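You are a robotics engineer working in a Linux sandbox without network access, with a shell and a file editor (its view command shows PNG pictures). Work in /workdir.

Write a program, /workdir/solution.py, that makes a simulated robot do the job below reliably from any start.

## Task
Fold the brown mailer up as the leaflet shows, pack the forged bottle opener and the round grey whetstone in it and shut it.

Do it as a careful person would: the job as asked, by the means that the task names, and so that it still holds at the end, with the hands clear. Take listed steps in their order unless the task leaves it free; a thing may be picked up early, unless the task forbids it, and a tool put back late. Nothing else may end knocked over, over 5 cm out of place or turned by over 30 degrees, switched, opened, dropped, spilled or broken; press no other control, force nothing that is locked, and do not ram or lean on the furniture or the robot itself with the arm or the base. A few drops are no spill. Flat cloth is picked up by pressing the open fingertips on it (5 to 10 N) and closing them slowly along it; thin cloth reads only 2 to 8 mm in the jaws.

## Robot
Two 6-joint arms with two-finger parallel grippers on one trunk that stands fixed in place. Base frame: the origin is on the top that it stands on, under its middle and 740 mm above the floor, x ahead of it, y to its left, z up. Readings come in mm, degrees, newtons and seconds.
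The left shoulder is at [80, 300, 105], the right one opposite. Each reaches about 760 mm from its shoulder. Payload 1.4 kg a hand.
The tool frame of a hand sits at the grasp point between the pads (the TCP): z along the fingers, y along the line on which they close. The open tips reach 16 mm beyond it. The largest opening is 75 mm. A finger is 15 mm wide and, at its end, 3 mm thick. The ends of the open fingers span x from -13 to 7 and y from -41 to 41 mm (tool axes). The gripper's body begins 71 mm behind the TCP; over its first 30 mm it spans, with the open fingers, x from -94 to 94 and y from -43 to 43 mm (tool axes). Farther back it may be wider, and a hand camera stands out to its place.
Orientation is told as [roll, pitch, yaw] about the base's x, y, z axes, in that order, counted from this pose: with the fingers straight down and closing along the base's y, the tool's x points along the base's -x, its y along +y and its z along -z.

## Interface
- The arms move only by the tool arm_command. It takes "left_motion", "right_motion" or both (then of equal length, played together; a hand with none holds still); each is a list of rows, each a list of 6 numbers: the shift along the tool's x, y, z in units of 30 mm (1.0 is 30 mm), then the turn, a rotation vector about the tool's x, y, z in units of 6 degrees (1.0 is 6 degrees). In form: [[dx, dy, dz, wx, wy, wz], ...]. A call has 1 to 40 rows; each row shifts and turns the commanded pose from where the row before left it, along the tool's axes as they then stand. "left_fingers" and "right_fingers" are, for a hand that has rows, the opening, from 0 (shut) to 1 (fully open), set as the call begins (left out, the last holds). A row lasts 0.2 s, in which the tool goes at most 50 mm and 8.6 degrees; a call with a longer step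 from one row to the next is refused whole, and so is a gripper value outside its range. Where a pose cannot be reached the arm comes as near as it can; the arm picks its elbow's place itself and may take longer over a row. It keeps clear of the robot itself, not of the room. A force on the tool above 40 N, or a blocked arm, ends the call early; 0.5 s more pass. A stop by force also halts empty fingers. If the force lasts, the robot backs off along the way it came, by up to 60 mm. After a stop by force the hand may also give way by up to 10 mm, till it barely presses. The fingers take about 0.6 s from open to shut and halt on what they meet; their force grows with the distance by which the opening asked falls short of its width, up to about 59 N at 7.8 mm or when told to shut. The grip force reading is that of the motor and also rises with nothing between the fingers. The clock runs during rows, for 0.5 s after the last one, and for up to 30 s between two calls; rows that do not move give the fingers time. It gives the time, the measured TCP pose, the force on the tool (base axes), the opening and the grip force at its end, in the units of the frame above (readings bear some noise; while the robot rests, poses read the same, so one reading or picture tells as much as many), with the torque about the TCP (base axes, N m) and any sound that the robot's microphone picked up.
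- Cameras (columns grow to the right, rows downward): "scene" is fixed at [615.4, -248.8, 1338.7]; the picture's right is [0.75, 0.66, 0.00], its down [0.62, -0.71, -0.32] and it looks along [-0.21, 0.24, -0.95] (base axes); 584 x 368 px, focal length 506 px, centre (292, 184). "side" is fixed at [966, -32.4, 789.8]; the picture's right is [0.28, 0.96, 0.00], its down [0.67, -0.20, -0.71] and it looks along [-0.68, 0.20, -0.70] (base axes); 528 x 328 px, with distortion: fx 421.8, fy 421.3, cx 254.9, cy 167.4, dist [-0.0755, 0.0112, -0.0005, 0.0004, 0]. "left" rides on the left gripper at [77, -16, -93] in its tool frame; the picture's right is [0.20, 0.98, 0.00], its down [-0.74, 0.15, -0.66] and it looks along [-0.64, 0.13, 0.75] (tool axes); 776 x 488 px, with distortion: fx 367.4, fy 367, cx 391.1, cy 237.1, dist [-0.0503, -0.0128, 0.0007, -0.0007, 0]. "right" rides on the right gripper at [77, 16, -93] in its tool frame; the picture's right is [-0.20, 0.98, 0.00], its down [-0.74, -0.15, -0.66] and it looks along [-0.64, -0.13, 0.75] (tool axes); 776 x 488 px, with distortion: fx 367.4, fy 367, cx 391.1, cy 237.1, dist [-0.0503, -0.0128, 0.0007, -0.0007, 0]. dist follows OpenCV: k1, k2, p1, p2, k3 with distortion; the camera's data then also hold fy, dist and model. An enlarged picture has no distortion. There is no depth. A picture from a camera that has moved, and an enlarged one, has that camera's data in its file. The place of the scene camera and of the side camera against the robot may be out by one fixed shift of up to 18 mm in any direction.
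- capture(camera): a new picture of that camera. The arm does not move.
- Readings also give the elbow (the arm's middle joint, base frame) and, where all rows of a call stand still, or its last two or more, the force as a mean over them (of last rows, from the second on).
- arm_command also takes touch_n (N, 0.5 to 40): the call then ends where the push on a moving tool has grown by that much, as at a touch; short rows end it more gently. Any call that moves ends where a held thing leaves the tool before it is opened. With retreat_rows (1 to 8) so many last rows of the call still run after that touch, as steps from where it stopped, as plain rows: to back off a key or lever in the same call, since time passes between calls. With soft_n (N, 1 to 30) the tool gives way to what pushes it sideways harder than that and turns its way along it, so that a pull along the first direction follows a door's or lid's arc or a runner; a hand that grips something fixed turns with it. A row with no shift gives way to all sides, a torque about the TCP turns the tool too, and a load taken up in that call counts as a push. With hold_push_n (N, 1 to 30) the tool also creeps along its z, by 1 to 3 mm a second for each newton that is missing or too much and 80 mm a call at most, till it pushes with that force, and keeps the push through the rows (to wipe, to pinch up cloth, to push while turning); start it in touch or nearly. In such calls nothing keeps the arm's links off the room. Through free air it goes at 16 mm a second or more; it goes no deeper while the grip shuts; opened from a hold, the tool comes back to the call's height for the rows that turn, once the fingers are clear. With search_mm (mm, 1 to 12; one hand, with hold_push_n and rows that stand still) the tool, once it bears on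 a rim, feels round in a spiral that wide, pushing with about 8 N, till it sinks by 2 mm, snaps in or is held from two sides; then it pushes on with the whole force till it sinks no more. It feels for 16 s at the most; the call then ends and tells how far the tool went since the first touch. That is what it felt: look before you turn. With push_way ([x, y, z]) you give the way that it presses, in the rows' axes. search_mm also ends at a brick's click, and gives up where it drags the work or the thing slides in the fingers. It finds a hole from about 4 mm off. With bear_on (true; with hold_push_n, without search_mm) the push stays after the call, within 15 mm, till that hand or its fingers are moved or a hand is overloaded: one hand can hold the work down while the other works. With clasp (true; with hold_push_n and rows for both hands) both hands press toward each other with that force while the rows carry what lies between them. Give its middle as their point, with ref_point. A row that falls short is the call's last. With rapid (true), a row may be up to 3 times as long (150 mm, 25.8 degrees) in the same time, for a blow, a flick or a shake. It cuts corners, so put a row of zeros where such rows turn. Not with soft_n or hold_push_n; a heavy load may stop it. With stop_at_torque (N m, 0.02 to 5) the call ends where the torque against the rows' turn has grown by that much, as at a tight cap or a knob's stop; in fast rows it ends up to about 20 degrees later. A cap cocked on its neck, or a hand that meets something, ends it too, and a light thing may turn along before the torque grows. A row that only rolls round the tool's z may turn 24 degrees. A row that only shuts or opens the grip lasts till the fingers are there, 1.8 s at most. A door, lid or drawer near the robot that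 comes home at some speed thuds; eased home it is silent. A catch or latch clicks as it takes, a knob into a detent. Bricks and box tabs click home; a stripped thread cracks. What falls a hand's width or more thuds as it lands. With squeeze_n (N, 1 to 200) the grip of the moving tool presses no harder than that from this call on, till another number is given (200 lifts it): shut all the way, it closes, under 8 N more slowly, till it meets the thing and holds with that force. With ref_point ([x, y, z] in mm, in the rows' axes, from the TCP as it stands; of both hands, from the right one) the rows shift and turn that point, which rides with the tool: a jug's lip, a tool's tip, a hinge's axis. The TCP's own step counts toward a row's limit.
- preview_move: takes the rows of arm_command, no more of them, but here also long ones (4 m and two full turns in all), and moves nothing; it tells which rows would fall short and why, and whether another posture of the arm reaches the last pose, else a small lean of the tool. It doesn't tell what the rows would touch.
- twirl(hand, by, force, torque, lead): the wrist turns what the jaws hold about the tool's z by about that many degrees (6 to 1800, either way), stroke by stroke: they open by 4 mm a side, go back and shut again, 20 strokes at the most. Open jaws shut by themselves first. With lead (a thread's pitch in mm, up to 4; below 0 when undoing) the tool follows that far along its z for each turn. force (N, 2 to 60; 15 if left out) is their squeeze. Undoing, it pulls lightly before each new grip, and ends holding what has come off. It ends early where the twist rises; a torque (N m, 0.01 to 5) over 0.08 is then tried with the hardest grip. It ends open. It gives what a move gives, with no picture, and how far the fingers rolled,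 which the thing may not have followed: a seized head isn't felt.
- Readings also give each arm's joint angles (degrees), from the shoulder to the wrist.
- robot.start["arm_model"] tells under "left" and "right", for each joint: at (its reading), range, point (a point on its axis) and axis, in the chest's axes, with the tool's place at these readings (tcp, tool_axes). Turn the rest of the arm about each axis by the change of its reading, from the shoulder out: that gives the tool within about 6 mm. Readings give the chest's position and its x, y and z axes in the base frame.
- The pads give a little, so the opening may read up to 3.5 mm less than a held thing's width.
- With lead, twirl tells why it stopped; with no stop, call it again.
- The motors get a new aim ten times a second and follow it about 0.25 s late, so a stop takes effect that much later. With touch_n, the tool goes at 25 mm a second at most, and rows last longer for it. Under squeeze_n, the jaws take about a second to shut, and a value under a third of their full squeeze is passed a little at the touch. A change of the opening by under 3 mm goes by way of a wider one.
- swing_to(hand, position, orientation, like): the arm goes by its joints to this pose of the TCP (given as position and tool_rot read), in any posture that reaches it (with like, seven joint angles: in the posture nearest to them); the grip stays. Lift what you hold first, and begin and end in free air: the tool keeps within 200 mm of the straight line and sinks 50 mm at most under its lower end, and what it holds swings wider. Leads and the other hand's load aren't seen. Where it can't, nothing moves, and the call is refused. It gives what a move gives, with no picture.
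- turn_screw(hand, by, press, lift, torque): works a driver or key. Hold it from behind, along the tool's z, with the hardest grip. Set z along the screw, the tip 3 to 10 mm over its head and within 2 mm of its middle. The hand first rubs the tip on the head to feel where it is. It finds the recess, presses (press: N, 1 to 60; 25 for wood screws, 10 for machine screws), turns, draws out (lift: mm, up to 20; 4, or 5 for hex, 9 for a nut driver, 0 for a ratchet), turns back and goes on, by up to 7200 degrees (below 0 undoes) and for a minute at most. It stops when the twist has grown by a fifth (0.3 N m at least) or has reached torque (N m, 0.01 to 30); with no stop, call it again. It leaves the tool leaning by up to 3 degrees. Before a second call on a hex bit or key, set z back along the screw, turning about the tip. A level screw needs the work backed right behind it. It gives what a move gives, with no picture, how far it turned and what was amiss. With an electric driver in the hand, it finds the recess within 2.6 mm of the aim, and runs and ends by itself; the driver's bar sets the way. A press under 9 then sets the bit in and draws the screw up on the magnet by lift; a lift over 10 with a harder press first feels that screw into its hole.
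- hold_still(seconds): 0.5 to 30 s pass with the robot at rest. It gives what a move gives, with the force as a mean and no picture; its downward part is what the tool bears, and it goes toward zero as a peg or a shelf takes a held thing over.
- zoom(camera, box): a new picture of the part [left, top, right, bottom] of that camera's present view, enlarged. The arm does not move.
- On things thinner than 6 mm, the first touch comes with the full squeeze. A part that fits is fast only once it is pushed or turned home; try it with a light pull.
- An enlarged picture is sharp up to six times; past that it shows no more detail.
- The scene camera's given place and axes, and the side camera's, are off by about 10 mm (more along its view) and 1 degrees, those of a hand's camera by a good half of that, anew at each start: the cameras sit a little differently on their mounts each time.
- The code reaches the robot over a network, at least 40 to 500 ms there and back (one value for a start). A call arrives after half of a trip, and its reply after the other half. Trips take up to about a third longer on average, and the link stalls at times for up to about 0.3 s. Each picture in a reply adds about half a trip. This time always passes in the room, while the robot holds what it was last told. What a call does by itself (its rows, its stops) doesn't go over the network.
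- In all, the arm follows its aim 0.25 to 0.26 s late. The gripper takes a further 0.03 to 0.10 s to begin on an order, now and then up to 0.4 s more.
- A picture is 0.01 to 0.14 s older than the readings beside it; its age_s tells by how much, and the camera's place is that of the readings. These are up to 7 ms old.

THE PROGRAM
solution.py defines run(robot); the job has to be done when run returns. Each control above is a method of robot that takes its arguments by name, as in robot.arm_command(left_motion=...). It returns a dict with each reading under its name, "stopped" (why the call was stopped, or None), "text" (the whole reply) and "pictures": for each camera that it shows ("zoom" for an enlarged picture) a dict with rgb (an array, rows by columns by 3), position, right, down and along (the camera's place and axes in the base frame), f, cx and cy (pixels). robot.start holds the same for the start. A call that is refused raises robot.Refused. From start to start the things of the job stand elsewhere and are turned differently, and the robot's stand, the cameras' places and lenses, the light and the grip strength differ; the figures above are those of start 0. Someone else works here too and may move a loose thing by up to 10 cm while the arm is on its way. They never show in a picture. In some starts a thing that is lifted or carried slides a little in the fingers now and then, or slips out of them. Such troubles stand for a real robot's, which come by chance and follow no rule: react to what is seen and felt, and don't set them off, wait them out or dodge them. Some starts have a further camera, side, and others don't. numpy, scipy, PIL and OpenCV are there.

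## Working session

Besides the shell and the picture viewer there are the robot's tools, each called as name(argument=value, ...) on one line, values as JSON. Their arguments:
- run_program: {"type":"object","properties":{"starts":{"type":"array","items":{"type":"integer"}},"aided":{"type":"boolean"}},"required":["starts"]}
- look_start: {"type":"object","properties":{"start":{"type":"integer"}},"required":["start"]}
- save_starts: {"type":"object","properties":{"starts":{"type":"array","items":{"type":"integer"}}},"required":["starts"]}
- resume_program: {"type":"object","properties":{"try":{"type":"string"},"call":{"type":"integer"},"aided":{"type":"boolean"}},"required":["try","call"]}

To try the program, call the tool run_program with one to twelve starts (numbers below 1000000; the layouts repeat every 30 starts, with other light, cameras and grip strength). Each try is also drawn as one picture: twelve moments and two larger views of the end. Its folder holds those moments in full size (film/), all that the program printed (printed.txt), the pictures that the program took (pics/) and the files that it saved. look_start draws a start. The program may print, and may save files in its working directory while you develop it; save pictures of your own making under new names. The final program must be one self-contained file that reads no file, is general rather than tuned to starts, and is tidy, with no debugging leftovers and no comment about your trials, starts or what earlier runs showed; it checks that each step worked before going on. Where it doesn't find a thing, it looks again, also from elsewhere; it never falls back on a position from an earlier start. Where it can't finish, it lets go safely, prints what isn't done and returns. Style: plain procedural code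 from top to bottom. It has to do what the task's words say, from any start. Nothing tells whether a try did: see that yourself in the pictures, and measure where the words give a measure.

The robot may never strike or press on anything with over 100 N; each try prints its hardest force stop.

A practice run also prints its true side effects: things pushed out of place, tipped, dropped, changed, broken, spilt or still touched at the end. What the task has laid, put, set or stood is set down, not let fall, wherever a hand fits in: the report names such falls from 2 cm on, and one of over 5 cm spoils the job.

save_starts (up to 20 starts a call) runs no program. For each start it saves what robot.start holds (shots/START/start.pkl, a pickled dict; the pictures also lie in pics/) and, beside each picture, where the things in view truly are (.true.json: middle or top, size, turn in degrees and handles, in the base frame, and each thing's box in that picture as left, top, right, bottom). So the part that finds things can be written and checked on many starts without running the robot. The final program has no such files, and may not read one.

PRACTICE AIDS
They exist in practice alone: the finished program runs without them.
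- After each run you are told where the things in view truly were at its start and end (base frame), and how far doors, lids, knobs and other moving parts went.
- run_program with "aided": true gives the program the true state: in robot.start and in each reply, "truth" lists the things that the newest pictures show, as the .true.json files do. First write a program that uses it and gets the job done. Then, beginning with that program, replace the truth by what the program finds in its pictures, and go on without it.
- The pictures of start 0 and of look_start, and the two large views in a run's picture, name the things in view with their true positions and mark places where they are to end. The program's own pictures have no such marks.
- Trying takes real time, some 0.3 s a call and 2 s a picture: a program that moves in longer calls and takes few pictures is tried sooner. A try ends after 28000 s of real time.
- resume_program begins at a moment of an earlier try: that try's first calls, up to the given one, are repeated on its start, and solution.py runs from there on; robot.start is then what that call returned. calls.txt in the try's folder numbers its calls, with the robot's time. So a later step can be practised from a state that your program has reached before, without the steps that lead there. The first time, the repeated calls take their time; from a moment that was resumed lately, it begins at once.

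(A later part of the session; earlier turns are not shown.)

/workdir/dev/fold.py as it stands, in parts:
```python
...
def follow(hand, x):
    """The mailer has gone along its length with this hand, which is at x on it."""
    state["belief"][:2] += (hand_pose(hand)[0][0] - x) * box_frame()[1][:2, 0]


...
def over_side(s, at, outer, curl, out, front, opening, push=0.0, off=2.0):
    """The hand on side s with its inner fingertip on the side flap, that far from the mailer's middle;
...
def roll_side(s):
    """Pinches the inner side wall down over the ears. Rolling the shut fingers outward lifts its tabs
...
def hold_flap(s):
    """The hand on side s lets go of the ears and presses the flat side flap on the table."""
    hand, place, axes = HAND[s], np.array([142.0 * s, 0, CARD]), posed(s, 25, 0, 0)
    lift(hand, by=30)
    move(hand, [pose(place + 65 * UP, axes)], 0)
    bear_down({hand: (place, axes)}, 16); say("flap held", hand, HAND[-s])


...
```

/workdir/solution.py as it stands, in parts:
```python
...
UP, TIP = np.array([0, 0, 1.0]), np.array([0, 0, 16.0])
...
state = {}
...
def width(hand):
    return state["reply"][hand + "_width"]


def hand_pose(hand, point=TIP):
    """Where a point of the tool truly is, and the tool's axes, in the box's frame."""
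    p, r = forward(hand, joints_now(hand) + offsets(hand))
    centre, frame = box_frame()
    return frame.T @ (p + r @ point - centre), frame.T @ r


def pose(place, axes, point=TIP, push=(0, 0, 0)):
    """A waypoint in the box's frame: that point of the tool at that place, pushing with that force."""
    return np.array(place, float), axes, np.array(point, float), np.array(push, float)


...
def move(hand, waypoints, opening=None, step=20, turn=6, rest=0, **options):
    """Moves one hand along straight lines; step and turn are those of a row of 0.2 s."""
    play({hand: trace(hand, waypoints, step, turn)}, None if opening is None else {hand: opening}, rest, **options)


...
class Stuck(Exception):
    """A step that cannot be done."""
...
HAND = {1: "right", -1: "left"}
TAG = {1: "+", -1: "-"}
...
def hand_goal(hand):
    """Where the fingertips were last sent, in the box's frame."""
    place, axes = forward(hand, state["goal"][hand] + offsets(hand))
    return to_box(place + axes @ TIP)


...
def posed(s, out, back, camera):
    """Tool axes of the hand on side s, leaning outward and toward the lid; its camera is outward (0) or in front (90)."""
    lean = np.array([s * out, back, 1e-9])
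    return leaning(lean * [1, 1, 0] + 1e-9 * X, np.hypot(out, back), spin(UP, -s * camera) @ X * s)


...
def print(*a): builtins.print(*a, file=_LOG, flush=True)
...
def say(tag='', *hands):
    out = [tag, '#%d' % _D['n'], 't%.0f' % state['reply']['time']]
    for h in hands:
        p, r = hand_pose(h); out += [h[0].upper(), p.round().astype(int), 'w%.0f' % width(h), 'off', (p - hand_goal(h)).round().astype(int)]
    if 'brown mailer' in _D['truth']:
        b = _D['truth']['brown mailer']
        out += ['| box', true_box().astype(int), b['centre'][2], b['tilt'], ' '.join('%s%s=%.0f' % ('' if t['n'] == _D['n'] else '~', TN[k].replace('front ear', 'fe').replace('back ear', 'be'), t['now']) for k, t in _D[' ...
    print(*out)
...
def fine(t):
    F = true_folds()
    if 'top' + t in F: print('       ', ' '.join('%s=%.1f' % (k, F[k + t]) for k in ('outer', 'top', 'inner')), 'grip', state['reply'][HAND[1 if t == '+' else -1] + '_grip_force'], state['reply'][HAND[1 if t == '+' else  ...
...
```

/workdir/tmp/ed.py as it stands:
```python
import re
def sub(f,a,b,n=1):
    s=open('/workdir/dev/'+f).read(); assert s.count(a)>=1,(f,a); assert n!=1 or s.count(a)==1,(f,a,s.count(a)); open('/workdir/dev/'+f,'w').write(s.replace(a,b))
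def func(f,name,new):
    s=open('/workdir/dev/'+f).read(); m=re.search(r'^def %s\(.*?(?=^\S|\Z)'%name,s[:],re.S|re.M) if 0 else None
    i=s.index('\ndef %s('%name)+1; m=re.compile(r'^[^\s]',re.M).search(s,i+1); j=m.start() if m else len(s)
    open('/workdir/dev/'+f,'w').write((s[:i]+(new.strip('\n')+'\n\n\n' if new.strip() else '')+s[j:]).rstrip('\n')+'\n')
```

```bash
cd /workdir; python3 - <<'E'
import glob,re
for d in sorted(glob.glob('/workdir/runs/07[04]_*')):
    T=open(d+'/log.txt').read(); out=[]
    for m in list(re.finditer(r'^shut #.*\n.*\n((?:(?:roll .*|       .*|   REMARK.*)\n)*)',T,re.M))[:2]:
        out.append(','.join('%.1f'%float(w) for w in re.findall(r'grip \S+ (\S+)',m[1]))+('c' if 'click' in m[1] else ''))
    print(d[-3:],*out,end=' ; ')
E
cat > tmp/x.py <<'E'
exec(open('/workdir/tmp/ed.py').read())
func('fold.py','roll_side','''def roll_side(s):
    """Pinches the inner side wall down over the ears, and deeper if its edge jams on the floor. Rolling the shut
    fingers outward lifts its tabs over the floor; rolling them inward drives the tabs into their slots."""
    hand, tag = HAND[s], TAG[s]

    def rolled(out, force=0.0, outward=0.0):
        return pose(place + outward * s * X, posed(s, out, -27, 90), push=-force * UP)

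    def roll_out(force):
        for out in (-7, -2, 3, 8, 13):
            move(hand, [rolled(out, force)], turn=1); say("roll", hand); fine(tag)
            if width(hand) < 7.5:
                raise Stuck("the side wall is not between the fingers")
            if width(hand) < 9.7:
                break
        return width(hand) < 10.5 or state["clicks"]

    first = (192, 116, 19, 41), (194, 132, 8, 37), (197, 146, -4, 33), (201, 155, -13, 29)
    for pinches in (first, [(200, 152, -8, 34), (206, 157, -13, 31)], [(200, 152, -8, 34), (209, 158, -13, 32)]):
        for at, curl, out, opening in pinches:
            move(hand, [over_side(s, at, 90, curl, out, 27, opening, off=0)], opening, step=8, rest=1, squeeze_n=30); say("pinch", hand); fine(tag)
            follow(hand, hand_goal(hand)[0])
        place = hand_pose(hand)[0] + 3 * s * X + (at - 194) * UP
        move(hand, [rolled(-13)], 0, rest=2); say("shut", hand); fine(tag)
        if roll_out(0):
            break
    place = hand_pose(hand)[0]
    for again in range(3):
        if again == 1 and s == 1:
            hold_flap(-s)
        if again:
            roll_out(8)
        for out, outward in ((-9, 0), (-13, 0), (-17, 3), (-21, 6), (-25, 8), (-29, 10)):
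            move(hand, [rolled(out, 8, outward)], turn=1); say("back", hand); fine(tag)
            if state["clicks"] > 1:
                break
        if state["clicks"]:
            break
        move(hand, [rolled(-9, 8)], turn=2)
    move(hand, [rolled(-8)], 26, rest=1, squeeze_n=200); say("opened", hand); fine(tag)
    follow(hand, 95.5 * s + hand_pose(hand)[0][0] - place[0])
''')
E
python3 tmp/x.py; python3 dev/build.py e37 074_start144:209; sed -i 's/first = (192, 116, 19, 41), (194, 132, 8, 37), (197, 146, -4, 33), (201, 155, -13, 29)/first = (192, 116, 19, 41), (192, 132, 8, 35), (192, 146, -4, 30), (192, 152, -13, 27)/; s/(at - 194) \* UP/max(at - 194, 2) * UP/' solution.py
```

```text
120 9.4 10.0,8.6 ; 121 10.0,8.7 11.0,9.3 ; 123 9.6 10.1,8.7 ; 125 9.3 10.1,8.9 ; 128 9.7,8.5 10.7,8.6 ; 130 10.0,8.5 10.4,9.0 ; 132 9.7,8.3 8.8 ; 133 10.0,8.7 10.6,8.9 ; 136 ; 138 9.8,8.5 10.6,8.8 ; t69 10.1,8.9 10.8,9.3 ; t97 10.3,8.4 10.5,8.6 ; 140 10.5,8.2 9.8,8.7 ; 141 15.9,11.4,8.7c 10.1,8.7 ; 144 13.6,12.8,11.6,11.3,11.4 0.0 ; 146 9.6 9.4 ; 147 9.8,8.6 10.8,8.8 ; 148 9.9,8.5 10.2,8.8 ; 152 15.6,14.2,13.0,10.7,10.7 9.6 ; 165 10.1,8.3 9.9,8.4 ; 166 9.9,8.8 10.5,9.1 ; 169 15.5,13.7,12.2,10.8,10.8 10.1,8.8 ; 074_start144 call 209 arm_command
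```

resume_program(try="074_start144", call=209, aided=true)

```text
start 144: the program ran to its end; ended at 480 s after 27 calls; force stops 0; side effects: none; picture: runs/077_start144/film.png
truly, at the start (base frame, mm): brown mailer middle [369.0, 148.0, 2.0], turned 116.0 degrees; forged bottle opener middle [166.0, -114.0, 9.0], turned 142.0 degrees; brown mailer inside top [365.0, 146.0, 3.0], turned 116.0 degrees; round grey whetstone middle [588.0, 267.0, 9.0], turned -44.0 degrees; brown mailer right front ear middle [391.0, 289.0, 2.0], turned to -0.0 degrees (shut 90.0, open 0.0); brown mailer right outer wall middle [314.0, 263.0, 2.0], turned to -0.0 degrees (shut 90.0, open 0.0); brown mailer right wall top middle [299.0, 293.0, 2.0], turned to 0.0 degrees (shut 90.0, open 0.0); brown mailer right inner wall middle [285.0, 322.0, 2.0], turned to 0.0 degrees (shut 90.0, open 0.0); brown mailer front wall middle [443.0, 183.0, 2.0], turned to -0.0 degrees (shut 90.0, open 0.0); brown mailer right back ear middle [245.0, 219.0, 2.0], turned to 0.0 degrees (shut 90.0, open 0.0); brown mailer back wall middle [295.0, 112.0, 2.0], turned to -0.0 degrees (shut 90.0, open 0.0); brown mailer left front ear middle [493.0, 77.0, 2.0], turned to -0.0 degrees (shut 90.0, open 0.0); brown mailer right lid wing middle [175.0, 175.0, 2.0], turned to 0.0 degrees (shut 90.0, open 0.0); brown mailer left outer wall middle [425.0, 33.0, 2.0], turned to -0.0 degrees (shut 90.0, open 0.0); brown mailer lid middle [223.0, 78.0, 2.0], turned to -0.0 degrees (shut 90.0, open 0.0); brown mailer left inner wall middle [453.0, -26.0, 2.0], turned to -0.0 degrees (shut 90.0, open 0.0)
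truly, at the end (base frame, mm): brown mailer middle [258.0, 37.0, 2.0], turned -94.0 degrees; forged bottle opener middle [470.0, 391.0, 9.0], turned -167.0 degrees; brown mailer inside top [262.0, 37.0, 3.0], turned -94.0 degrees; round grey whetstone middle [588.0, 267.0, 9.0], turned -44.0 degrees; brown mailer left inner wall middle [272.0, 229.0, 11.0], turned to 1.1 degrees (shut 90.0, open 0.0); brown mailer right lid wing middle [301.0, -75.0, 112.0], turned to -1.3 degrees (shut 90.0, open 0.0); brown mailer left lid wing middle [316.0, 142.0, 112.0], turned to 0.3 degrees (shut 90.0, open 0.0); brown mailer left wall top middle [269.0, 197.0, 7.0], turned to 1.1 degrees (shut 90.0, open 0.0); brown mailer right wall top middle [251.0, -58.0, 61.0], turned to 88.5 degrees (shut 90.0, open 0.0); brown mailer right outer wall middle [251.0, -61.0, 31.0], turned to 89.6 degrees (shut 90.0, open 0.0); brown mailer left outer wall middle [267.0, 165.0, 4.0], turned to 5.2 degrees (shut 90.0, open 0.0); brown mailer left front ear middle [234.0, 137.0, 31.0], turned to 82.1 degrees (shut 90.0, open 0.0); brown mailer right inner wall middle [251.0, -54.0, 32.0], turned to 91.7 degrees (shut 90.0, open 0.0); brown mailer right front ear middle [221.0, -56.0, 31.0], turned to 89.4 degrees (shut 90.0, open 0.0); brown mailer right back ear middle [280.0, -60.0, 29.0], turned to 89.5 degrees (shut 90.0, open 0.0); brown mailer left back ear middle [294.0, 134.0, 29.0], turned to 78.0 degrees (shut 90.0, open 0.0)
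truly, parts that move: brown mailer right front ear turns from 90 (shut) to 0 (open) degrees: -0 at the start, -0 to 90.1 on the way, 89.4 at the end; brown mailer right outer wall turns from 90 (shut) to 0 (open) degrees: -0 at the start, -0 to 90.4 on the way, 89.6 at the end; brown mailer right wall top turns from 90 (shut) to 0 (open) degrees: 0 at the start, 0 to 98.8 on the way, 88.5 at the end; brown mailer right inner wall turns from 90 (shut) to 0 (open) degrees: 0 at the start, 0 to 110.2 on the way, 91.7 at the end; brown mailer front wall turns from 90 (shut) to 0 (open) degrees: -0 at the start, -0 to 87.8 on the way, 87.7 at the end; brown mailer right back ear turns from 90 (shut) to 0 (open) degrees: 0 at the start, 0 to 90 on the way, 89.5 at the end; brown mailer back wall turns from 90 (shut) to 0 (open) degrees: -0 at the start, -0 to 91.3 on the way, 91.3 at the end; brown mailer left front ear turns from 90 (shut) to 0 (open) degrees: -0 at the start, -0 to 83.8 on the way, 82.1 at the end
```

```bash
cd /workdir; cat > tmp/sl.sh <<'E'
grep -v "^MARK" /workdir/runs/$1/log.txt | sed -E 's/\| box \[([^]]*)\] ([0-9.]+ [0-9]+).*/\1/; s/ +/ /g; s/ t[0-9]+ / /; s/(outer|top|inner)=//g' | cut -c1-70 | tr '\n' '|' | sed -E 's/\|([a-z])/\n\1/g'; echo
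E
bash tmp/sl.sh 077*
```

```text
pinch #210 R [83 -2 49] w42 off [-3 2 2] 259 36 -93| 82.7 87.6 17.9 grip 0.1 41.6
pinch #211 R [87 -2 48] w35 off [-1 2 4] 259 36 -93| 84.2 87.9 25.5 grip 0.4 35.0
pinch #212 R [90 -3 46] w30 off [-1 2 4] 259 36 -93| 86.1 83.4 45.0 grip 1.2 29.9
pinch #213 R [90 -4 44] w27 off [-1 2 1] 259 36 -93| 90.1 95.1 42.4 grip 2.7 27.4
shut #214 R [95 -4 51] w16 off [0 0 5] 258 36 -93| 90.4 98.8 59.6 grip 29.7 15.6
roll #215 R [95 -4 50] w14 off [0 0 4] 258 36 -93| 90.4 98.6 59.8 grip 26.5 13.7
roll #216 R [95 -4 49] w13 off [1 0 3] 258 36 -93| 90.4 98.5 59.9 grip 26.5 12.8
roll #217 R [97 -3 47] w12 off [2 0 1] 259 36 -93| 89.3 97.8 62.2 grip 28.1 11.9
roll #218 R [97 -3 48] w12 off [3 0 2] 259 36 -93| 89.0 96.7 64.1 grip 26.4 11.5
roll #219 R [97 -3 48] w11 off [3 1 2] 259 36 -93| 89.0 96.5 64.4 grip 31.2 11.2
pinch #220 R [91 -2 37] w34 off [-1 4 2] 259 36 -93| 86.9 78.6 62.2 grip 1.0 34.2
pinch #221 R [93 -3 32] w29 off [3 3 3] 259 36 -93| 90.4 96.1 57.8 grip 2.0 29.0
shut #222 R [90 -2 51] w15 off [-3 0 7] 259 36 -93| 90.4 75.6 93.0 grip 22.6 15.1
roll #223 R [93 -2 47] w9 off [0 1 2] 259 36 -93| 90.4 69.8 110.2 grip 30.1 9.2
back #224 R [95 -4 39] w11 off [ 2 -2 -8] 259 36 -93| 90.4 77.3 103.0 grip 32.8 11.0| REMARK 225 ['heard: click, click']
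back #225 R [94 -7 40] w12 off [ 1 -5 -6] 258 37 -94| 90.4 82.8 97.7 grip 33.2 11.9
opened #226 R [94 -2 44] w26 off [ 1 0 -2] 258 37 -94| 89.6 82.8 96.5 grip 0.0 25.9
home #229 R [96 -7 58] w0 off [ 2 -2 -4] 258 37 -94| 89.7 86.9 93.6 grip 40.9 0.2
home #232 R [94 -7 58] w0 off [ 3 -2 -4] 258 37 -94| 90.4 88.6 91.9 grip 41.7 0.2
clicks 2| look right 236 good 623 0.70 chg [ 0.1 -0.4 0.9 2.5 0.4 5.6] box [253
side #236 258 37 -94| 89.6 88.5 91.7 grip 40.9 0.2|
```

```bash
cd /workdir; cat > tmp/x.py <<'E'
exec(open('/workdir/tmp/ed.py').read())
sub('fold.py','(197, 146, -4, 33), (201, 155, -13, 29)','(198, 146, -4, 33), (203, 156, -13, 30)')
E
python3 tmp/x.py; python3 dev/tidy.py tmp/tidy.py | tail -8; python3 dev/build.py e30; mkdir -p bak/078; cp dev/*.py bak/078/
```

```text
unused top: [] twice: []
undefined top sy
undefined top a
unused in roll_side {'tag'}
unused in survey {'shift'}
2189 lines; longest 139 ; semicolons []
```

run_program(starts=[170,174,177,182,173,192,171,184,180,194,172,196], aided=true)

```text
start 170: the program did not end by itself; ended at 942 s after 990 calls; force stops 0; side effects: post box front is still touched; picture: runs/078_start170/film.png
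truly, at the start (base frame, mm): brown mailer middle [213.0, 68.0, 2.0], turned 165.0 degrees; forged bottle opener middle [20.0, -147.0, 9.0], turned 89.0 degrees; brown mailer inside top [212.0, 64.0, 3.0], turned 165.0 degrees; round grey whetstone middle [482.0, 346.0, 9.0], turned -72.0 degrees; brown mailer left front ear middle [347.0, 116.0, 2.0], turned to -0.0 degrees (shut 90.0, open 0.0); brown mailer left lid wing middle [276.0, -117.0, 2.0], turned to 0.0 degrees (shut 90.0, open 0.0); brown mailer front wall middle [233.0, 147.0, 2.0], turned to -0.0 degrees (shut 90.0, open 0.0); brown mailer left outer wall middle [336.0, 35.0, 2.0], turned to -0.0 degrees (shut 90.0, open 0.0); brown mailer left wall top middle [368.0, 27.0, 2.0], turned to 0.0 degrees (shut 90.0, open 0.0); leaflet middle [238.0, 552.0, 133.0], turned 47.0 degrees; brown mailer left back ear middle [306.0, -40.0, 2.0], turned to 0.0 degrees (shut 90.0, open 0.0); brown mailer left inner wall middle [399.0, 19.0, 2.0], turned to 0.0 degrees (shut 90.0, open 0.0); brown mailer tuck flap middle [152.0, -164.0, 2.0], turned to -0.0 degrees (shut 90.0, open 0.0); brown mailer right front ear middle [119.0, 175.0, 2.0], turned to -0.0 degrees (shut 90.0, open 0.0); brown mailer lid middle [172.0, -90.0, 2.0], turned to -0.0 degrees (shut 90.0, open 0.0); brown mailer back wall middle [192.0, -12.0, 2.0], turned to -0.0 degrees (shut 90.0, open 0.0)
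truly, at the end (base frame, mm): brown mailer middle [253.0, 34.0, 2.0], turned -90.0 degrees; forged bottle opener middle [528.0, 492.0, 9.0], turned 22.0 degrees; brown mailer inside top [257.0, 34.0, 3.0], turned -90.0 degrees; round grey whetstone middle [482.0, 346.0, 9.0], turned -72.0 degrees; brown mailer front wall middle [196.0, 34.0, 30.0], turned to 81.4 degrees (shut 90.0, open 0.0); brown mailer left front ear middle [219.0, 134.0, 33.0], turned to 76.4 degrees (shut 90.0, open 0.0); brown mailer left outer wall middle [254.0, 162.0, 4.0], turned to 4.1 degrees (shut 90.0, open 0.0); brown mailer left back ear middle [289.0, 132.0, 34.0], turned to 81.4 degrees (shut 90.0, open 0.0); brown mailer back wall middle [311.0, 34.0, 31.0], turned to 78.9 degrees (shut 90.0, open 0.0); brown mailer left wall top middle [254.0, 195.0, 6.0], turned to 1.1 degrees (shut 90.0, open 0.0); brown mailer right wall top middle [252.0, -104.0, 49.0], turned to 43.9 degrees (shut 90.0, open 0.0); brown mailer right front ear middle [218.0, -65.0, 33.0], turned to 78.3 degrees (shut 90.0, open 0.0); brown mailer right outer wall middle [253.0, -84.0, 23.0], turned to 47.5 degrees (shut 90.0, open 0.0); brown mailer left inner wall middle [254.0, 227.0, 9.0], turned to 0.5 degrees (shut 90.0, open 0.0); brown mailer right inner wall middle [253.0, -76.0, 60.0], turned to 71.9 degrees (shut 90.0, open 0.0); brown mailer lid middle [328.0, 33.0, 109.0], turned to -1.0 degrees (shut 90.0, open 0.0)
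truly, parts that move: brown mailer left front ear turns from 90 (shut) to 0 (open) degrees: -0 at the start, -4.8 to 151.4 on the way, 76.4 at the end; brown mailer left lid wing turns from 90 (shut) to 0 (open) degrees: 0 at the start, 0 to 0.7 on the way, 0.5 at the end; brown mailer front wall turns from 90 (shut) to 0 (open) degrees: -0 at the start, -4 to 137.1 on the way, 81.4 at the end; brown mailer left outer wall turns from 90 (shut) to 0 (open) degrees: -0 at the start, -0.1 to 21.4 on the way, 4.1 at the end; brown mailer left wall top turns from 90 (shut) to 0 (open) degrees: 0 at the start, 0 to 2 on the way, 1.1 at the end; brown mailer left back ear turns from 90 (shut) to 0 (open) degrees: 0 at the start, 0 to 145.1 on the way, 81.4 at the end; brown mailer left inner wall turns from 90 (shut) to 0 (open) degrees: 0 at the start, 0 to 0.6 on the way, 0.5 at the end; brown mailer tuck flap turns from 90 (shut) to 0 (open) degrees: -0 at the start, -0 to 0.8 on the way, 0.5 at the end

start 174: the program ran to its end; ended at 915 s after 485 calls; force stops 0; side effects: none; picture: runs/078_start174/film.png
truly, at the start (base frame, mm): brown mailer middle [369.0, 148.0, 2.0], turned 116.0 degrees; forged bottle opener middle [166.0, -114.0, 9.0], turned 142.0 degrees; brown mailer inside top [365.0, 146.0, 3.0], turned 116.0 degrees; round grey whetstone middle [588.0, 267.0, 9.0], turned -44.0 degrees; brown mailer right front ear middle [391.0, 289.0, 2.0], turned to -0.0 degrees (shut 90.0, open 0.0); brown mailer right outer wall middle [314.0, 263.0, 2.0], turned to -0.0 degrees (shut 90.0, open 0.0); brown mailer right wall top middle [299.0, 293.0, 2.0], turned to 0.0 degrees (shut 90.0, open 0.0); brown mailer right inner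 wall middle [285.0, 322.0, 2.0], turned to 0.0 degrees (shut 90.0, open 0.0); brown mailer front wall middle [443.0, 183.0, 2.0], turned to -0.0 degrees (shut 90.0, open 0.0); brown mailer right back ear middle [245.0, 219.0, 2.0], turned to 0.0 degrees (shut 90.0, open 0.0); brown mailer back wall middle [295.0, 112.0, 2.0], turned to -0.0 degrees (shut 90.0, open 0.0); brown mailer left front ear middle [493.0, 77.0, 2.0], turned to -0.0 degrees (shut 90.0, open 0.0); brown mailer right lid wing middle [175.0, 175.0, 2.0], turned to 0.0 degrees (shut 90.0, open 0.0); brown mailer left outer wall middle [425.0, 33.0, 2.0], turned to -0.0 degrees (shut 90.0, open 0.0); brown mailer lid middle [223.0, 78.0, 2.0], turned to -0.0 degrees (shut 90.0, open 0.0); brown mailer left inner wall middle [453.0, -26.0, 2.0], turned to -0.0 degrees (shut 90.0, open 0.0)
truly, at the end (base frame, mm): brown mailer middle [244.0, -16.0, 2.0], turned -92.0 degrees; forged bottle opener middle [228.0, -16.0, 12.0], turned 71.0 degrees; brown mailer inside top [248.0, -17.0, 3.0], turned -92.0 degrees; round grey whetstone middle [251.0, -59.0, 12.0], turned -41.0 degrees; brown mailer left wall top middle [247.0, 79.0, 60.0], turned to 91.8 degrees (shut 90.0, open 0.0); brown mailer right wall top middle [240.0, -112.0, 60.0], turned to 92.7 degrees (shut 90.0, open 0.0); brown mailer left outer wall middle [247.0, 82.0, 31.0], turned to 89.5 degrees (shut 90.0, open 0.0); brown mailer right outer wall middle [240.0, -115.0, 31.0], turned to 89.5 degrees (shut 90.0, open 0.0); brown mailer left inner wall middle [247.0, 75.0, 31.0], turned to 87.5 degrees (shut 90.0, open 0.0); brown mailer left front ear middle [217.0, 80.0, 30.0], turned to 89.4 degrees (shut 90.0, open 0.0); brown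 mailer left lid wing middle [248.0, 70.0, 37.0], turned to 90.6 degrees (shut 90.0, open 0.0); brown mailer left back ear middle [276.0, 78.0, 29.0], turned to 89.5 degrees (shut 90.0, open 0.0); brown mailer right front ear middle [210.0, -110.0, 30.0], turned to 89.4 degrees (shut 90.0, open 0.0); brown mailer right inner wall middle [240.0, -108.0, 31.0], turned to 86.6 degrees (shut 90.0, open 0.0); brown mailer right lid wing middle [241.0, -103.0, 37.0], turned to 91.1 degrees (shut 90.0, open 0.0); brown mailer right back ear middle [269.0, -112.0, 29.0], turned to 89.5 degrees (shut 90.0, open 0.0)
truly, parts that move: brown mailer right front ear turns from 90 (shut) to 0 (open) degrees: -0 at the start, -1.5 to 142.5 on the way, 89.4 at the end; brown mailer right outer wall turns from 90 (shut) to 0 (open) degrees: -0 at the start, -2.5 to 90.5 on the way, 89.5 at the end; brown mailer right wall top turns from 90 (shut) to 0 (open) degrees: 0 at the start, 0 to 99.2 on the way, 92.7 at the end; brown mailer right inner wall turns from 90 (shut) to 0 (open) degrees: 0 at the start, 0 to 116.5 on the way, 86.6 at the end; brown mailer front wall turns from 90 (shut) to 0 (open) degrees: -0 at the start, -1.4 to 135.1 on the way, 88.2 at the end; brown mailer right back ear turns from 90 (shut) to 0 (open) degrees: 0 at the start, -1.4 to 142.4 on the way, 89.5 at the end; brown mailer back wall turns from 90 (shut) to 0 (open) degrees: -0 at the start, -0.4 to 138.3 on the way, 91.3 at the end; brown mailer left front ear turns from 90 (shut) to 0 (open) degrees: -0 at the start, -1.5 to 149.3 on the way, 89.4 at the end

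start 177: the program ran to its end; ended at 930 s after 485 calls; force stops 1, the hardest at 40 N; side effects: none; picture: runs/078_start177/film.png
truly, at the start (base frame, mm): brown mailer middle [214.0, 145.0, 2.0], turned 97.0 degrees; forged bottle opener middle [207.0, -113.0, 9.0], turned 154.0 degrees; brown mailer inside top [210.0, 145.0, 3.0], turned 97.0 degrees; round grey whetstone middle [52.0, 494.0, 9.0], turned 24.0 degrees; brown mailer right front ear middle [279.0, 272.0, 2.0], turned to -0.0 degrees (shut 90.0, open 0.0); brown mailer front wall middle [295.0, 156.0, 2.0], turned to -0.0 degrees (shut 90.0, open 0.0); brown mailer right outer wall middle [198.0, 272.0, 2.0], turned to -0.0 degrees (shut 90.0, open 0.0); brown mailer right wall top middle [193.0, 305.0, 2.0], turned to 0.0 degrees (shut 90.0, open 0.0); brown mailer right inner wall middle [189.0, 337.0, 2.0], turned to 0.0 degrees (shut 90.0, open 0.0); brown mailer left front ear middle [309.0, 39.0, 2.0], turned to -0.0 degrees (shut 90.0, open 0.0); brown mailer right back ear middle [119.0, 252.0, 2.0], turned to 0.0 degrees (shut 90.0, open 0.0); brown mailer left inner wall middle [238.0, -46.0, 2.0], turned to 0.0 degrees (shut 90.0, open 0.0); brown mailer back wall middle [132.0, 135.0, 2.0], turned to -0.0 degrees (shut 90.0, open 0.0); brown mailer left outer wall middle [230.0, 18.0, 2.0], turned to -0.0 degrees (shut 90.0, open 0.0); brown mailer left wall top middle [234.0, -14.0, 2.0], turned to 0.0 degrees (shut 90.0, open 0.0); brown mailer right lid wing middle [38.0, 232.0, 2.0], turned to 0.0 degrees (shut 90.0, open 0.0)
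truly, at the end (base frame, mm): brown mailer middle [240.0, -9.0, 2.0], turned -95.0 degrees; forged bottle opener middle [221.0, -3.0, 12.0], turned 68.0 degrees; brown mailer inside top [244.0, -10.0, 3.0], turned -95.0 degrees; round grey whetstone middle [239.0, -54.0, 12.0], turned -18.0 degrees; brown mailer left wall top middle [248.0, 85.0, 60.0], turned to 93.1 degrees (shut 90.0, open 0.0); brown mailer right wall top middle [233.0, -104.0, 60.0], turned to 91.6 degrees (shut 90.0, open 0.0); brown mailer left outer wall middle [248.0, 89.0, 31.0], turned to 89.5 degrees (shut 90.0, open 0.0); brown mailer right outer wall middle [233.0, -108.0, 31.0], turned to 89.5 degrees (shut 90.0, open 0.0); brown mailer left front ear middle [217.0, 88.0, 31.0], turned to 89.4 degrees (shut 90.0, open 0.0); brown mailer left inner wall middle [248.0, 82.0, 31.0], turned to 86.2 degrees (shut 90.0, open 0.0); brown mailer left lid wing middle [248.0, 76.0, 37.0], turned to 92.5 degrees (shut 90.0, open 0.0); brown mailer right inner wall middle [233.0, -101.0, 31.0], turned to 87.7 degrees (shut 90.0, open 0.0); brown mailer left back ear middle [277.0, 83.0, 29.0], turned to 89.5 degrees (shut 90.0, open 0.0); brown mailer right back ear middle [262.0, -107.0, 29.0], turned to 89.5 degrees (shut 90.0, open 0.0); brown mailer right lid wing middle [234.0, -95.0, 37.0], turned to 93.0 degrees (shut 90.0, open 0.0); brown mailer right front ear middle [202.0, -102.0, 31.0], turned to 89.4 degrees (shut 90.0, open 0.0)
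truly, parts that move: brown mailer right front ear turns from 90 (shut) to 0 (open) degrees: -0 at the start, -4.3 to 139.6 on the way, 89.4 at the end; brown mailer front wall turns from 90 (shut) to 0 (open) degrees: -0 at the start, -1.3 to 136.8 on the way, 86.8 at the end; brown mailer right outer wall turns from 90 (shut) to 0 (open) degrees: -0 at the start, -2.5 to 90.5 on the way, 89.5 at the end; brown mailer right wall top turns from 90 (shut) to 0 (open) degrees: 0 at the start, 0 to 97.8 on the way, 91.6 at the end; brown mailer right inner wall turns from 90 (shut) to 0 (open) degrees: 0 at the start, 0 to 114 on the way, 87.7 at the end; brown mailer left front ear turns from 90 (shut) to 0 (open) degrees: -0 at the start, -4.3 to 148.7 on the way, 89.4 at the end; brown mailer right back ear turns from 90 (shut) to 0 (open) degrees: 0 at the start, -1.2 to 139.6 on the way, 89.5 at the end; brown mailer left inner wall turns from 90 (shut) to 0 (open) degrees: 0 at the start, 0 to 119.2 on the way, 86.2 at the end

start 182: the program ran to its end; ended at 1132 s after 541 calls; force stops 1, the hardest at 40 N; side effects: none; picture: runs/078_start182/film.png
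truly, at the start (base frame, mm): brown mailer middle [375.0, 115.0, 2.0], turned 79.0 degrees; forged bottle opener middle [114.0, -110.0, 9.0], turned 117.0 degrees; brown mailer inside top [371.0, 116.0, 3.0], turned 79.0 degrees; round grey whetstone middle [602.0, 342.0, 9.0], turned -89.0 degrees; brown mailer right inner wall middle [412.0, 305.0, 2.0], turned to 0.0 degrees (shut 90.0, open 0.0); brown mailer right wall top middle [406.0, 273.0, 2.0], turned to 0.0 degrees (shut 90.0, open 0.0); brown mailer right outer wall middle [399.0, 241.0, 2.0], turned to -0.0 degrees (shut 90.0, open 0.0); brown mailer right back ear middle [318.0, 247.0, 2.0], turned to 0.0 degrees (shut 90.0, open 0.0); brown mailer right front ear middle [477.0, 216.0, 2.0], turned to -0.0 degrees (shut 90.0, open 0.0); brown mailer right lid wing middle [236.0, 253.0, 2.0], turned to 0.0 degrees (shut 90.0, open 0.0); brown mailer back wall middle [294.0, 131.0, 2.0], turned to -0.0 degrees (shut 90.0, open 0.0); brown mailer front wall middle [455.0, 100.0, 2.0], turned to -0.0 degrees (shut 90.0, open 0.0); brown mailer left inner wall middle [338.0, -74.0, 2.0], turned to 0.0 degrees (shut 90.0, open 0.0); brown mailer lid middle [215.0, 146.0, 2.0], turned to -0.0 degrees (shut 90.0, open 0.0); leaflet middle [359.0, 562.0, 133.0], turned 32.0 degrees; brown mailer left wall top middle [344.0, -42.0, 2.0], turned to 0.0 degrees (shut 90.0, open 0.0)
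truly, at the end (base frame, mm): brown mailer middle [241.0, -2.0, 2.0], turned -88.0 degrees; forged bottle opener middle [232.0, 1.0, 12.0], turned 79.0 degrees; brown mailer inside top [245.0, -2.0, 3.0], turned -88.0 degrees; round grey whetstone middle [260.0, -53.0, 12.0], turned -92.0 degrees; brown mailer left wall top middle [238.0, 93.0, 60.0], turned to 92.9 degrees (shut 90.0, open 0.0); brown mailer right wall top middle [244.0, -97.0, 60.0], turned to 91.7 degrees (shut 90.0, open 0.0); brown mailer left outer wall middle [238.0, 97.0, 31.0], turned to 89.5 degrees (shut 90.0, open 0.0); brown mailer left lid wing middle [235.0, 84.0, 49.0], turned to 92.2 degrees (shut 90.0, open 0.0); brown mailer left back ear middle [267.0, 94.0, 29.0], turned to 89.5 degrees (shut 90.0, open 0.0); brown mailer left inner wall middle [238.0, 90.0, 31.0], turned to 86.4 degrees (shut 90.0, open 0.0); brown mailer right outer wall middle [244.0, -100.0, 31.0], turned to 89.5 degrees (shut 90.0, open 0.0); brown mailer left front ear middle [208.0, 92.0, 30.0], turned to 89.4 degrees (shut 90.0, open 0.0); brown mailer right lid wing middle [240.0, -86.0, 49.0], turned to 96.3 degrees (shut 90.0, open 0.0); brown mailer right back ear middle [273.0, -96.0, 29.0], turned to 89.5 degrees (shut 90.0, open 0.0); brown mailer right inner wall middle [244.0, -93.0, 31.0], turned to 87.6 degrees (shut 90.0, open 0.0); brown mailer right front ear middle [214.0, -98.0, 30.0], turned to 89.4 degrees (shut 90.0, open 0.0)
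truly, parts that move: brown mailer right inner wall turns from 90 (shut) to 0 (open) degrees: 0 at the start, 0 to 119.7 on the way, 87.6 at the end; brown mailer right wall top turns from 90 (shut) to 0 (open) degrees: 0 at the start, 0 to 98.2 on the way, 91.7 at the end; brown mailer right outer wall turns from 90 (shut) to 0 (open) degrees: -0 at the start, -2.6 to 90.5 on the way, 89.5 at the end; brown mailer right back ear turns from 90 (shut) to 0 (open) degrees: 0 at the start, -2.6 to 153.1 on the way, 89.5 at the end; brown mailer right front ear turns from 90 (shut) to 0 (open) degrees: -0 at the start, -0.7 to 139.7 on the way, 89.4 at the end; brown mailer right lid wing turns from 90 (shut) to 0 (open) degrees: 0 at the start, -0.5 to 163.6 on the way, 96.3 at the end; brown mailer back wall turns from 90 (shut) to 0 (open) degrees: -0 at the start, -0.1 to 139 on the way, 91.3 at the end; brown mailer front wall turns from 90 (shut) to 0 (open) degrees: -0 at the start, -12.1 to 134.6 on the way, 89.1 at the end

start 173: the program ran to its end; ended at 851 s after 430 calls; force stops 0; side effects: none; picture: runs/078_start173/film.png
truly, at the start (base frame, mm): brown mailer middle [358.0, 116.0, 2.0], turned 22.0 degrees; forged bottle opener middle [153.0, -24.0, 9.0], turned 120.0 degrees; brown mailer inside top [357.0, 120.0, 3.0], turned 22.0 degrees; round grey whetstone middle [680.0, 334.0, 9.0], turned 178.0 degrees; leaflet middle [369.0, 616.0, 133.0], turned 48.0 degrees; brown mailer left front ear middle [278.0, -2.0, 2.0], turned to -0.0 degrees (shut 90.0, open 0.0); brown mailer tuck flap middle [270.0, 339.0, 2.0], turned to -0.0 degrees (shut 90.0, open 0.0); brown mailer front wall middle [388.0, 40.0, 2.0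], turned to -0.0 degrees (shut 90.0, open 0.0); brown mailer right front ear middle [498.0, 85.0, 2.0], turned to -0.0 degrees (shut 90.0, open 0.0); brown mailer left outer wall middle [239.0, 69.0, 2.0], turned to -0.0 degrees (shut 90.0, open 0.0); brown mailer left wall top middle [209.0, 57.0, 2.0], turned to 0.0 degrees (shut 90.0, open 0.0); brown mailer lid middle [299.0, 267.0, 2.0], turned to -0.0 degrees (shut 90.0, open 0.0); brown mailer left inner wall middle [179.0, 45.0, 2.0], turned to 0.0 degrees (shut 90.0, open 0.0); brown mailer left lid wing middle [198.0, 228.0, 2.0], turned to 0.0 degrees (shut 90.0, open 0.0); brown mailer right lid wing middle [400.0, 308.0, 2.0], turned to 0.0 degrees (shut 90.0, open 0.0)
truly, at the end (base frame, mm): brown mailer middle [247.0, 0.0, 2.0], turned -90.0 degrees; forged bottle opener middle [231.0, 0.0, 12.0], turned 76.0 degrees; brown mailer inside top [251.0, 0.0, 3.0], turned -90.0 degrees; round grey whetstone middle [753.0, 393.0, 9.0], turned 134.0 degrees; brown mailer left lid wing middle [308.0, 108.0, 112.0], turned to 1.1 degrees (shut 90.0, open 0.0); brown mailer right lid wing middle [307.0, -109.0, 112.0], turned to 0.2 degrees (shut 90.0, open 0.0); brown mailer tuck flap middle [313.0, 0.0, 188.0], turned to 0.2 degrees (shut 90.0, open 0.0); brown mailer left wall top middle [248.0, 95.0, 60.0], turned to 93.0 degrees (shut 90.0, open 0.0); brown mailer right wall top middle [246.0, -95.0, 60.0], turned to 93.1 degrees (shut 90.0, open 0.0); brown mailer lid middle [307.0, 0.0, 111.0], turned to -0.5 degrees (shut 90.0, open 0.0); brown mailer left back ear middle [279.0, 95.0, 31.0], turned to 89.4 degrees (shut 90.0, open 0.0); brown mailer right back ear middle [278.0, -95.0, 31.0],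 turned to 89.4 degrees (shut 90.0, open 0.0); brown mailer left outer wall middle [248.0, 99.0, 31.0], turned to 89.5 degrees (shut 90.0, open 0.0); leaflet middle [369.0, 616.0, 133.0], turned 48.0 degrees; brown mailer left inner wall middle [248.0, 91.0, 31.0], turned to 86.3 degrees (shut 90.0, open 0.0); brown mailer right outer wall middle [246.0, -98.0, 31.0], turned to 89.5 degrees (shut 90.0, open 0.0)
truly, parts that move: brown mailer left front ear turns from 90 (shut) to 0 (open) degrees: -0 at the start, -4.5 to 145.3 on the way, 89.4 at the end; brown mailer tuck flap turns from 90 (shut) to 0 (open) degrees: -0 at the start, -0 to 0.3 on the way, 0.2 at the end; brown mailer front wall turns from 90 (shut) to 0 (open) degrees: -0 at the start, -0 to 136.9 on the way, 85.9 at the end; brown mailer right front ear turns from 90 (shut) to 0 (open) degrees: -0 at the start, -4.5 to 142.8 on the way, 89.4 at the end; brown mailer left outer wall turns from 90 (shut) to 0 (open) degrees: -0 at the start, -0.1 to 90.6 on the way, 89.5 at the end; brown mailer left wall top turns from 90 (shut) to 0 (open) degrees: 0 at the start, -0.1 to 98.1 on the way, 93 at the end; brown mailer lid turns from 90 (shut) to 0 (open) degrees: -0 at the start, -1.2 to 0.9 on the way, -0.5 at the end; brown mailer left inner wall turns from 90 (shut) to 0 (open) degrees: 0 at the start, -0.3 to 118.8 on the way, 86.3 at the end

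start 192: the program ran to its end; ended at 984 s after 492 calls; force stops 0; side effects: none; picture: runs/078_start192/film.png
truly, at the start (base frame, mm): brown mailer middle [401.0, 96.0, 2.0], turned 72.0 degrees; forged bottle opener middle [184.0, -88.0, 9.0], turned 12.0 degrees; brown mailer inside top [398.0, 97.0, 3.0], turned 72.0 degrees; round grey whetstone middle [621.0, 354.0, 9.0], turned -30.0 degrees; leaflet middle [364.0, 525.0, 133.0], turned 26.0 degrees; brown mailer left inner wall middle [341.0, -88.0, 2.0], turned to 0.0 degrees (shut 90.0, open 0.0); brown mailer left wall top middle [351.0, -57.0, 2.0], turned to 0.0 degrees (shut 90.0, open 0.0); brown mailer left front ear middle [441.0, -42.0, 2.0], turned to -0.0 degrees (shut 90.0, open 0.0); brown mailer left outer wall middle [361.0, -26.0, 2.0], turned to -0.0 degrees (shut 90.0, open 0.0); brown mailer left back ear middle [288.0, 9.0, 2.0], turned to 0.0 degrees (shut 90.0, open 0.0); brown mailer front wall middle [479.0, 70.0, 2.0], turned to -0.0 degrees (shut 90.0, open 0.0); brown mailer left lid wing middle [213.0, 44.0, 2.0], turned to 0.0 degrees (shut 90.0, open 0.0); brown mailer right lid wing middle [281.0, 250.0, 2.0], turned to 0.0 degrees (shut 90.0, open 0.0); brown mailer back wall middle [324.0, 122.0, 2.0], turned to -0.0 degrees (shut 90.0, open 0.0)
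truly, at the end (base frame, mm): brown mailer middle [237.0, 0.0, 2.0], turned -93.0 degrees; forged bottle opener middle [222.0, -23.0, 12.0], turned -81.0 degrees; brown mailer inside top [241.0, 0.0, 3.0], turned -93.0 degrees; round grey whetstone middle [250.0, 35.0, 12.0], turned -35.0 degrees; brown mailer left wall top middle [241.0, 95.0, 60.0], turned to 92.6 degrees (shut 90.0, open 0.0); brown mailer right wall top middle [232.0, -95.0, 60.0], turned to 91.6 degrees (shut 90.0, open 0.0); brown mailer left outer wall middle [241.0, 99.0, 31.0], turned to 89.5 degrees (shut 90.0, open 0.0); brown mailer right outer wall middle [232.0, -98.0, 31.0], turned to 89.5 degrees (shut 90.0, open 0.0); brown mailer left front ear middle [211.0, 97.0, 30.0], turned to 89.4 degrees (shut 90.0, open 0.0); brown mailer left lid wing middle [241.0, 87.0, 39.0], turned to 91.3 degrees (shut 90.0, open 0.0); brown mailer left inner wall middle [241.0, 91.0, 31.0], turned to 86.7 degrees (shut 90.0, open 0.0); brown mailer right lid wing middle [232.0, -87.0, 39.0], turned to 90.3 degrees (shut 90.0, open 0.0); brown mailer right inner wall middle [232.0, -91.0, 31.0], turned to 87.7 degrees (shut 90.0, open 0.0); brown mailer right back ear middle [261.0, -96.0, 29.0], turned to 89.5 degrees (shut 90.0, open 0.0); brown mailer right front ear middle [202.0, -93.0, 30.0], turned to 89.4 degrees (shut 90.0, open 0.0); brown mailer left back ear middle [270.0, 94.0, 29.0], turned to 89.5 degrees (shut 90.0, open 0.0)
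truly, parts that move: brown mailer left inner wall turns from 90 (shut) to 0 (open) degrees: 0 at the start, 0 to 119.8 on the way, 86.7 at the end; brown mailer left wall top turns from 90 (shut) to 0 (open) degrees: 0 at the start, 0 to 99 on the way, 92.6 at the end; brown mailer left front ear turns from 90 (shut) to 0 (open) degrees: -0 at the start, -1.6 to 150.5 on the way, 89.4 at the end; brown mailer left outer wall turns from 90 (shut) to 0 (open) degrees: -0 at the start, -0.2 to 90.5 on the way, 89.5 at the end; brown mailer left back ear turns from 90 (shut) to 0 (open) degrees: 0 at the start, -0.1 to 136.9 on the way, 89.5 at the end; brown mailer front wall turns from 90 (shut) to 0 (open) degrees: -0 at the start, -2.2 to 135.1 on the way, 88.7 at the end; brown mailer left lid wing turns from 90 (shut) to 0 (open) degrees: 0 at the start, -1.7 to 154.4 on the way, 91.3 at the end; brown mailer right lid wing turns from 90 (shut) to 0 (open) degrees: 0 at the start, -2 to 152.8 on the way, 90.3 at the end

start 171: the program ran to its end; ended at 1036 s after 485 calls; force stops 0; side effects: none; picture: runs/078_start171/film.png
truly, at the start (base frame, mm): brown mailer middle [210.0, -157.0, 2.0], turned 102.0 degrees; forged bottle opener middle [47.0, -572.0, 9.0], turned -84.0 degrees; brown mailer inside top [206.0, -158.0, 3.0], turned 102.0 degrees; round grey whetstone middle [169.0, 132.0, 9.0], turned -23.0 degrees; brown mailer left front ear middle [313.0, -256.0, 2.0], turned to -0.0 degrees (shut 90.0, open 0.0); brown mailer left wall top middle [242.0, -314.0, 2.0], turned to 0.0 degrees (shut 90.0, open 0.0); brown mailer left inner wall middle [249.0, -346.0, 2.0], turned to 0.0 degrees (shut 90.0, open 0.0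); brown mailer left outer wall middle [236.0, -282.0, 2.0], turned to -0.0 degrees (shut 90.0, open 0.0); brown mailer front wall middle [290.0, -140.0, 2.0], turned to -0.0 degrees (shut 90.0, open 0.0); brown mailer left back ear middle [155.0, -289.0, 2.0], turned to 0.0 degrees (shut 90.0, open 0.0); brown mailer back wall middle [129.0, -174.0, 2.0], turned to -0.0 degrees (shut 90.0, open 0.0); brown mailer right front ear middle [265.0, -25.0, 2.0], turned to -0.0 degrees (shut 90.0, open 0.0); brown mailer left lid wing middle [72.0, -296.0, 2.0], turned to 0.0 degrees (shut 90.0, open 0.0); brown mailer right outer wall middle [184.0, -32.0, 2.0], turned to -0.0 degrees (shut 90.0, open 0.0); brown mailer right inner wall middle [170.0, 32.0, 2.0], turned to 0.0 degrees (shut 90.0, open 0.0); brown mailer lid middle [51.0, -190.0, 2.0], turned to -0.0 degrees (shut 90.0, open 0.0)
truly, at the end (base frame, mm): brown mailer middle [243.0, -4.0, 2.0], turned -89.0 degrees; forged bottle opener middle [223.0, 12.0, 12.0], turned 79.0 degrees; brown mailer inside top [247.0, -4.0, 3.0], turned -89.0 degrees; round grey whetstone middle [251.0, -38.0, 12.0], turned -98.0 degrees; brown mailer left wall top middle [241.0, 91.0, 60.0], turned to 91.7 degrees (shut 90.0, open 0.0); brown mailer right wall top middle [245.0, -99.0, 60.0], turned to 92.8 degrees (shut 90.0, open 0.0); brown mailer left outer wall middle [241.0, 94.0, 31.0], turned to 89.5 degrees (shut 90.0, open 0.0); brown mailer right outer wall middle [245.0, -103.0, 31.0], turned to 89.5 degrees (shut 90.0, open 0.0); brown mailer left lid wing middle [241.0, 82.0, 39.0], turned to 90.9 degrees (shut 90.0, open 0.0); brown mailer left inner wall middle [241.0, 87.0, 31.0], turned to 87.6 degrees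 (shut 90.0, open 0.0); brown mailer left front ear middle [211.0, 90.0, 30.0], turned to 89.4 degrees (shut 90.0, open 0.0); brown mailer right lid wing middle [244.0, -90.0, 39.0], turned to 92.1 degrees (shut 90.0, open 0.0); brown mailer right inner wall middle [245.0, -96.0, 31.0], turned to 86.5 degrees (shut 90.0, open 0.0); brown mailer right front ear middle [215.0, -100.0, 30.0], turned to 89.4 degrees (shut 90.0, open 0.0); brown mailer right back ear middle [274.0, -99.0, 29.0], turned to 89.5 degrees (shut 90.0, open 0.0); brown mailer left back ear middle [270.0, 91.0, 29.0], turned to 89.5 degrees (shut 90.0, open 0.0)
truly, parts that move: brown mailer left front ear turns from 90 (shut) to 0 (open) degrees: -0 at the start, -1.2 to 144.7 on the way, 89.4 at the end; brown mailer left wall top turns from 90 (shut) to 0 (open) degrees: 0 at the start, 0 to 97.4 on the way, 91.7 at the end; brown mailer left inner wall turns from 90 (shut) to 0 (open) degrees: 0 at the start, 0 to 117.1 on the way, 87.6 at the end; brown mailer left outer wall turns from 90 (shut) to 0 (open) degrees: -0 at the start, -0.2 to 90.6 on the way, 89.5 at the end; brown mailer front wall turns from 90 (shut) to 0 (open) degrees: -0 at the start, -2.1 to 134.9 on the way, 89 at the end; brown mailer left back ear turns from 90 (shut) to 0 (open) degrees: 0 at the start, 0 to 134.7 on the way, 89.5 at the end; brown mailer back wall turns from 90 (shut) to 0 (open) degrees: -0 at the start, -0.1 to 138 on the way, 91.3 at the end; brown mailer right front ear turns from 90 (shut) to 0 (open) degrees: -0 at the start, -1.2 to 141.5 on the way, 89.4 at the end

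start 184: the program ran to its end; ended at 984 s after 1301 calls; force stops 0; side effects: none; picture: runs/078_start184/film.png
truly, at the start (base frame, mm): brown mailer middle [171.0, -89.0, 2.0], turned 83.0 degrees; forged bottle opener middle [152.0, -447.0, 9.0], turned 9.0 degrees; brown mailer inside top [167.0, -88.0, 3.0], turned 83.0 degrees; round grey whetstone middle [24.0, 115.0, 9.0], turned 121.0 degrees; brown mailer left front ear middle [237.0, -216.0, 2.0], turned to -0.0 degrees (shut 90.0, open 0.0); brown mailer front wall middle [252.0, -99.0, 2.0], turned to -0.0 degrees (shut 90.0, open 0.0); brown mailer left inner wall middle [148.0, -281.0, 2.0], turned to 0.0 degrees (shut 90.0, open 0.0); brown mailer left wall top middle [152.0, -249.0, 2.0], turned to 0.0 degrees (shut 90.0, open 0.0); brown mailer left outer wall middle [156.0, -216.0, 2.0], turned to -0.0 degrees (shut 90.0, open 0.0); brown mailer right inner wall middle [194.0, 103.0, 2.0], turned to 0.0 degrees (shut 90.0, open 0.0); brown mailer right wall top middle [191.0, 71.0, 2.0], turned to 0.0 degrees (shut 90.0, open 0.0); brown mailer right front ear middle [265.0, 18.0, 2.0], turned to -0.0 degrees (shut 90.0, open 0.0); brown mailer right outer wall middle [187.0, 38.0, 2.0], turned to -0.0 degrees (shut 90.0, open 0.0); brown mailer left back ear middle [77.0, -196.0, 2.0], turned to 0.0 degrees (shut 90.0, open 0.0); brown mailer back wall middle [90.0, -79.0, 2.0], turned to -0.0 degrees (shut 90.0, open 0.0); brown mailer right back ear middle [105.0, 38.0, 2.0], turned to 0.0 degrees (shut 90.0, open 0.0)
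truly, at the end (base frame, mm): brown mailer middle [172.0, -97.0, 2.0], turned 86.0 degrees; forged bottle opener middle [152.0, -447.0, 9.0], turned 9.0 degrees; brown mailer inside top [168.0, -97.0, 3.0], turned 86.0 degrees; round grey whetstone middle [29.0, 76.0, 9.0], turned 113.0 degrees; brown mailer right back ear middle [99.0, 26.0, 2.0], turned to 0.0 degrees (shut 90.0, open 0.0); brown mailer right lid wing middle [17.0, 21.0, 2.0], turned to -0.1 degrees (shut 90.0, open 0.0); brown mailer right inner wall middle [184.0, 96.0, 2.0], turned to -0.0 degrees (shut 90.0, open 0.0); brown mailer right wall top middle [182.0, 63.0, 2.0], turned to -0.0 degrees (shut 90.0, open 0.0); brown mailer right outer wall middle [180.0, 31.0, 2.0], turned to 0.0 degrees (shut 90.0, open 0.0); brown mailer back wall middle [90.0, -92.0, 2.0], turned to 0.0 degrees (shut 90.0, open 0.0); brown mailer lid middle [10.0, -87.0, 2.0], turned to -0.0 degrees (shut 90.0, open 0.0); brown mailer right front ear middle [260.0, 16.0, 2.0], turned to 0.0 degrees (shut 90.0, open 0.0); brown mailer tuck flap middle [-66.0, -82.0, 2.0], turned to 0.2 degrees (shut 90.0, open 0.0); brown mailer front wall middle [254.0, -102.0, 2.0], turned to 0.0 degrees (shut 90.0, open 0.0); leaflet middle [-213.0, 16.0, 133.0], turned 82.0 degrees; brown mailer left lid wing middle [3.0, -195.0, 2.0], turned to 0.0 degrees (shut 90.0, open 0.0)
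truly, parts that move: brown mailer left front ear turns from 90 (shut) to 0 (open) degrees: -0 at the start, -0 to -0 on the way, 0 at the end; brown mailer front wall turns from 90 (shut) to 0 (open) degrees: -0 at the start, -0 to -0 on the way, 0 at the end; brown mailer left inner wall turns from 90 (shut) to 0 (open) degrees: 0 at the start, 0 to 0 on the way, -0 at the end; brown mailer left wall top turns from 90 (shut) to 0 (open) degrees: 0 at the start, 0 to 0 on the way, -0 at the end; brown mailer left outer wall turns from 90 (shut) to 0 (open) degrees: -0 at the start, -0 to 0.1 on the way, 0.1 at the end; brown mailer right inner wall turns from 90 (shut) to 0 (open) degrees: 0 at the start, 0 to 0 on the way, -0 at the end; brown mailer right wall top turns from 90 (shut) to 0 (open) degrees: 0 at the start, 0 to 0 on the way, -0 at the end; brown mailer right front ear turns from 90 (shut) to 0 (open) degrees: -0 at the start, -0 to -0 on the way, 0 at the end

start 180: the program ran to its end; ended at 916 s after 476 calls; force stops 0; side effects: none; picture: runs/078_start180/film.png
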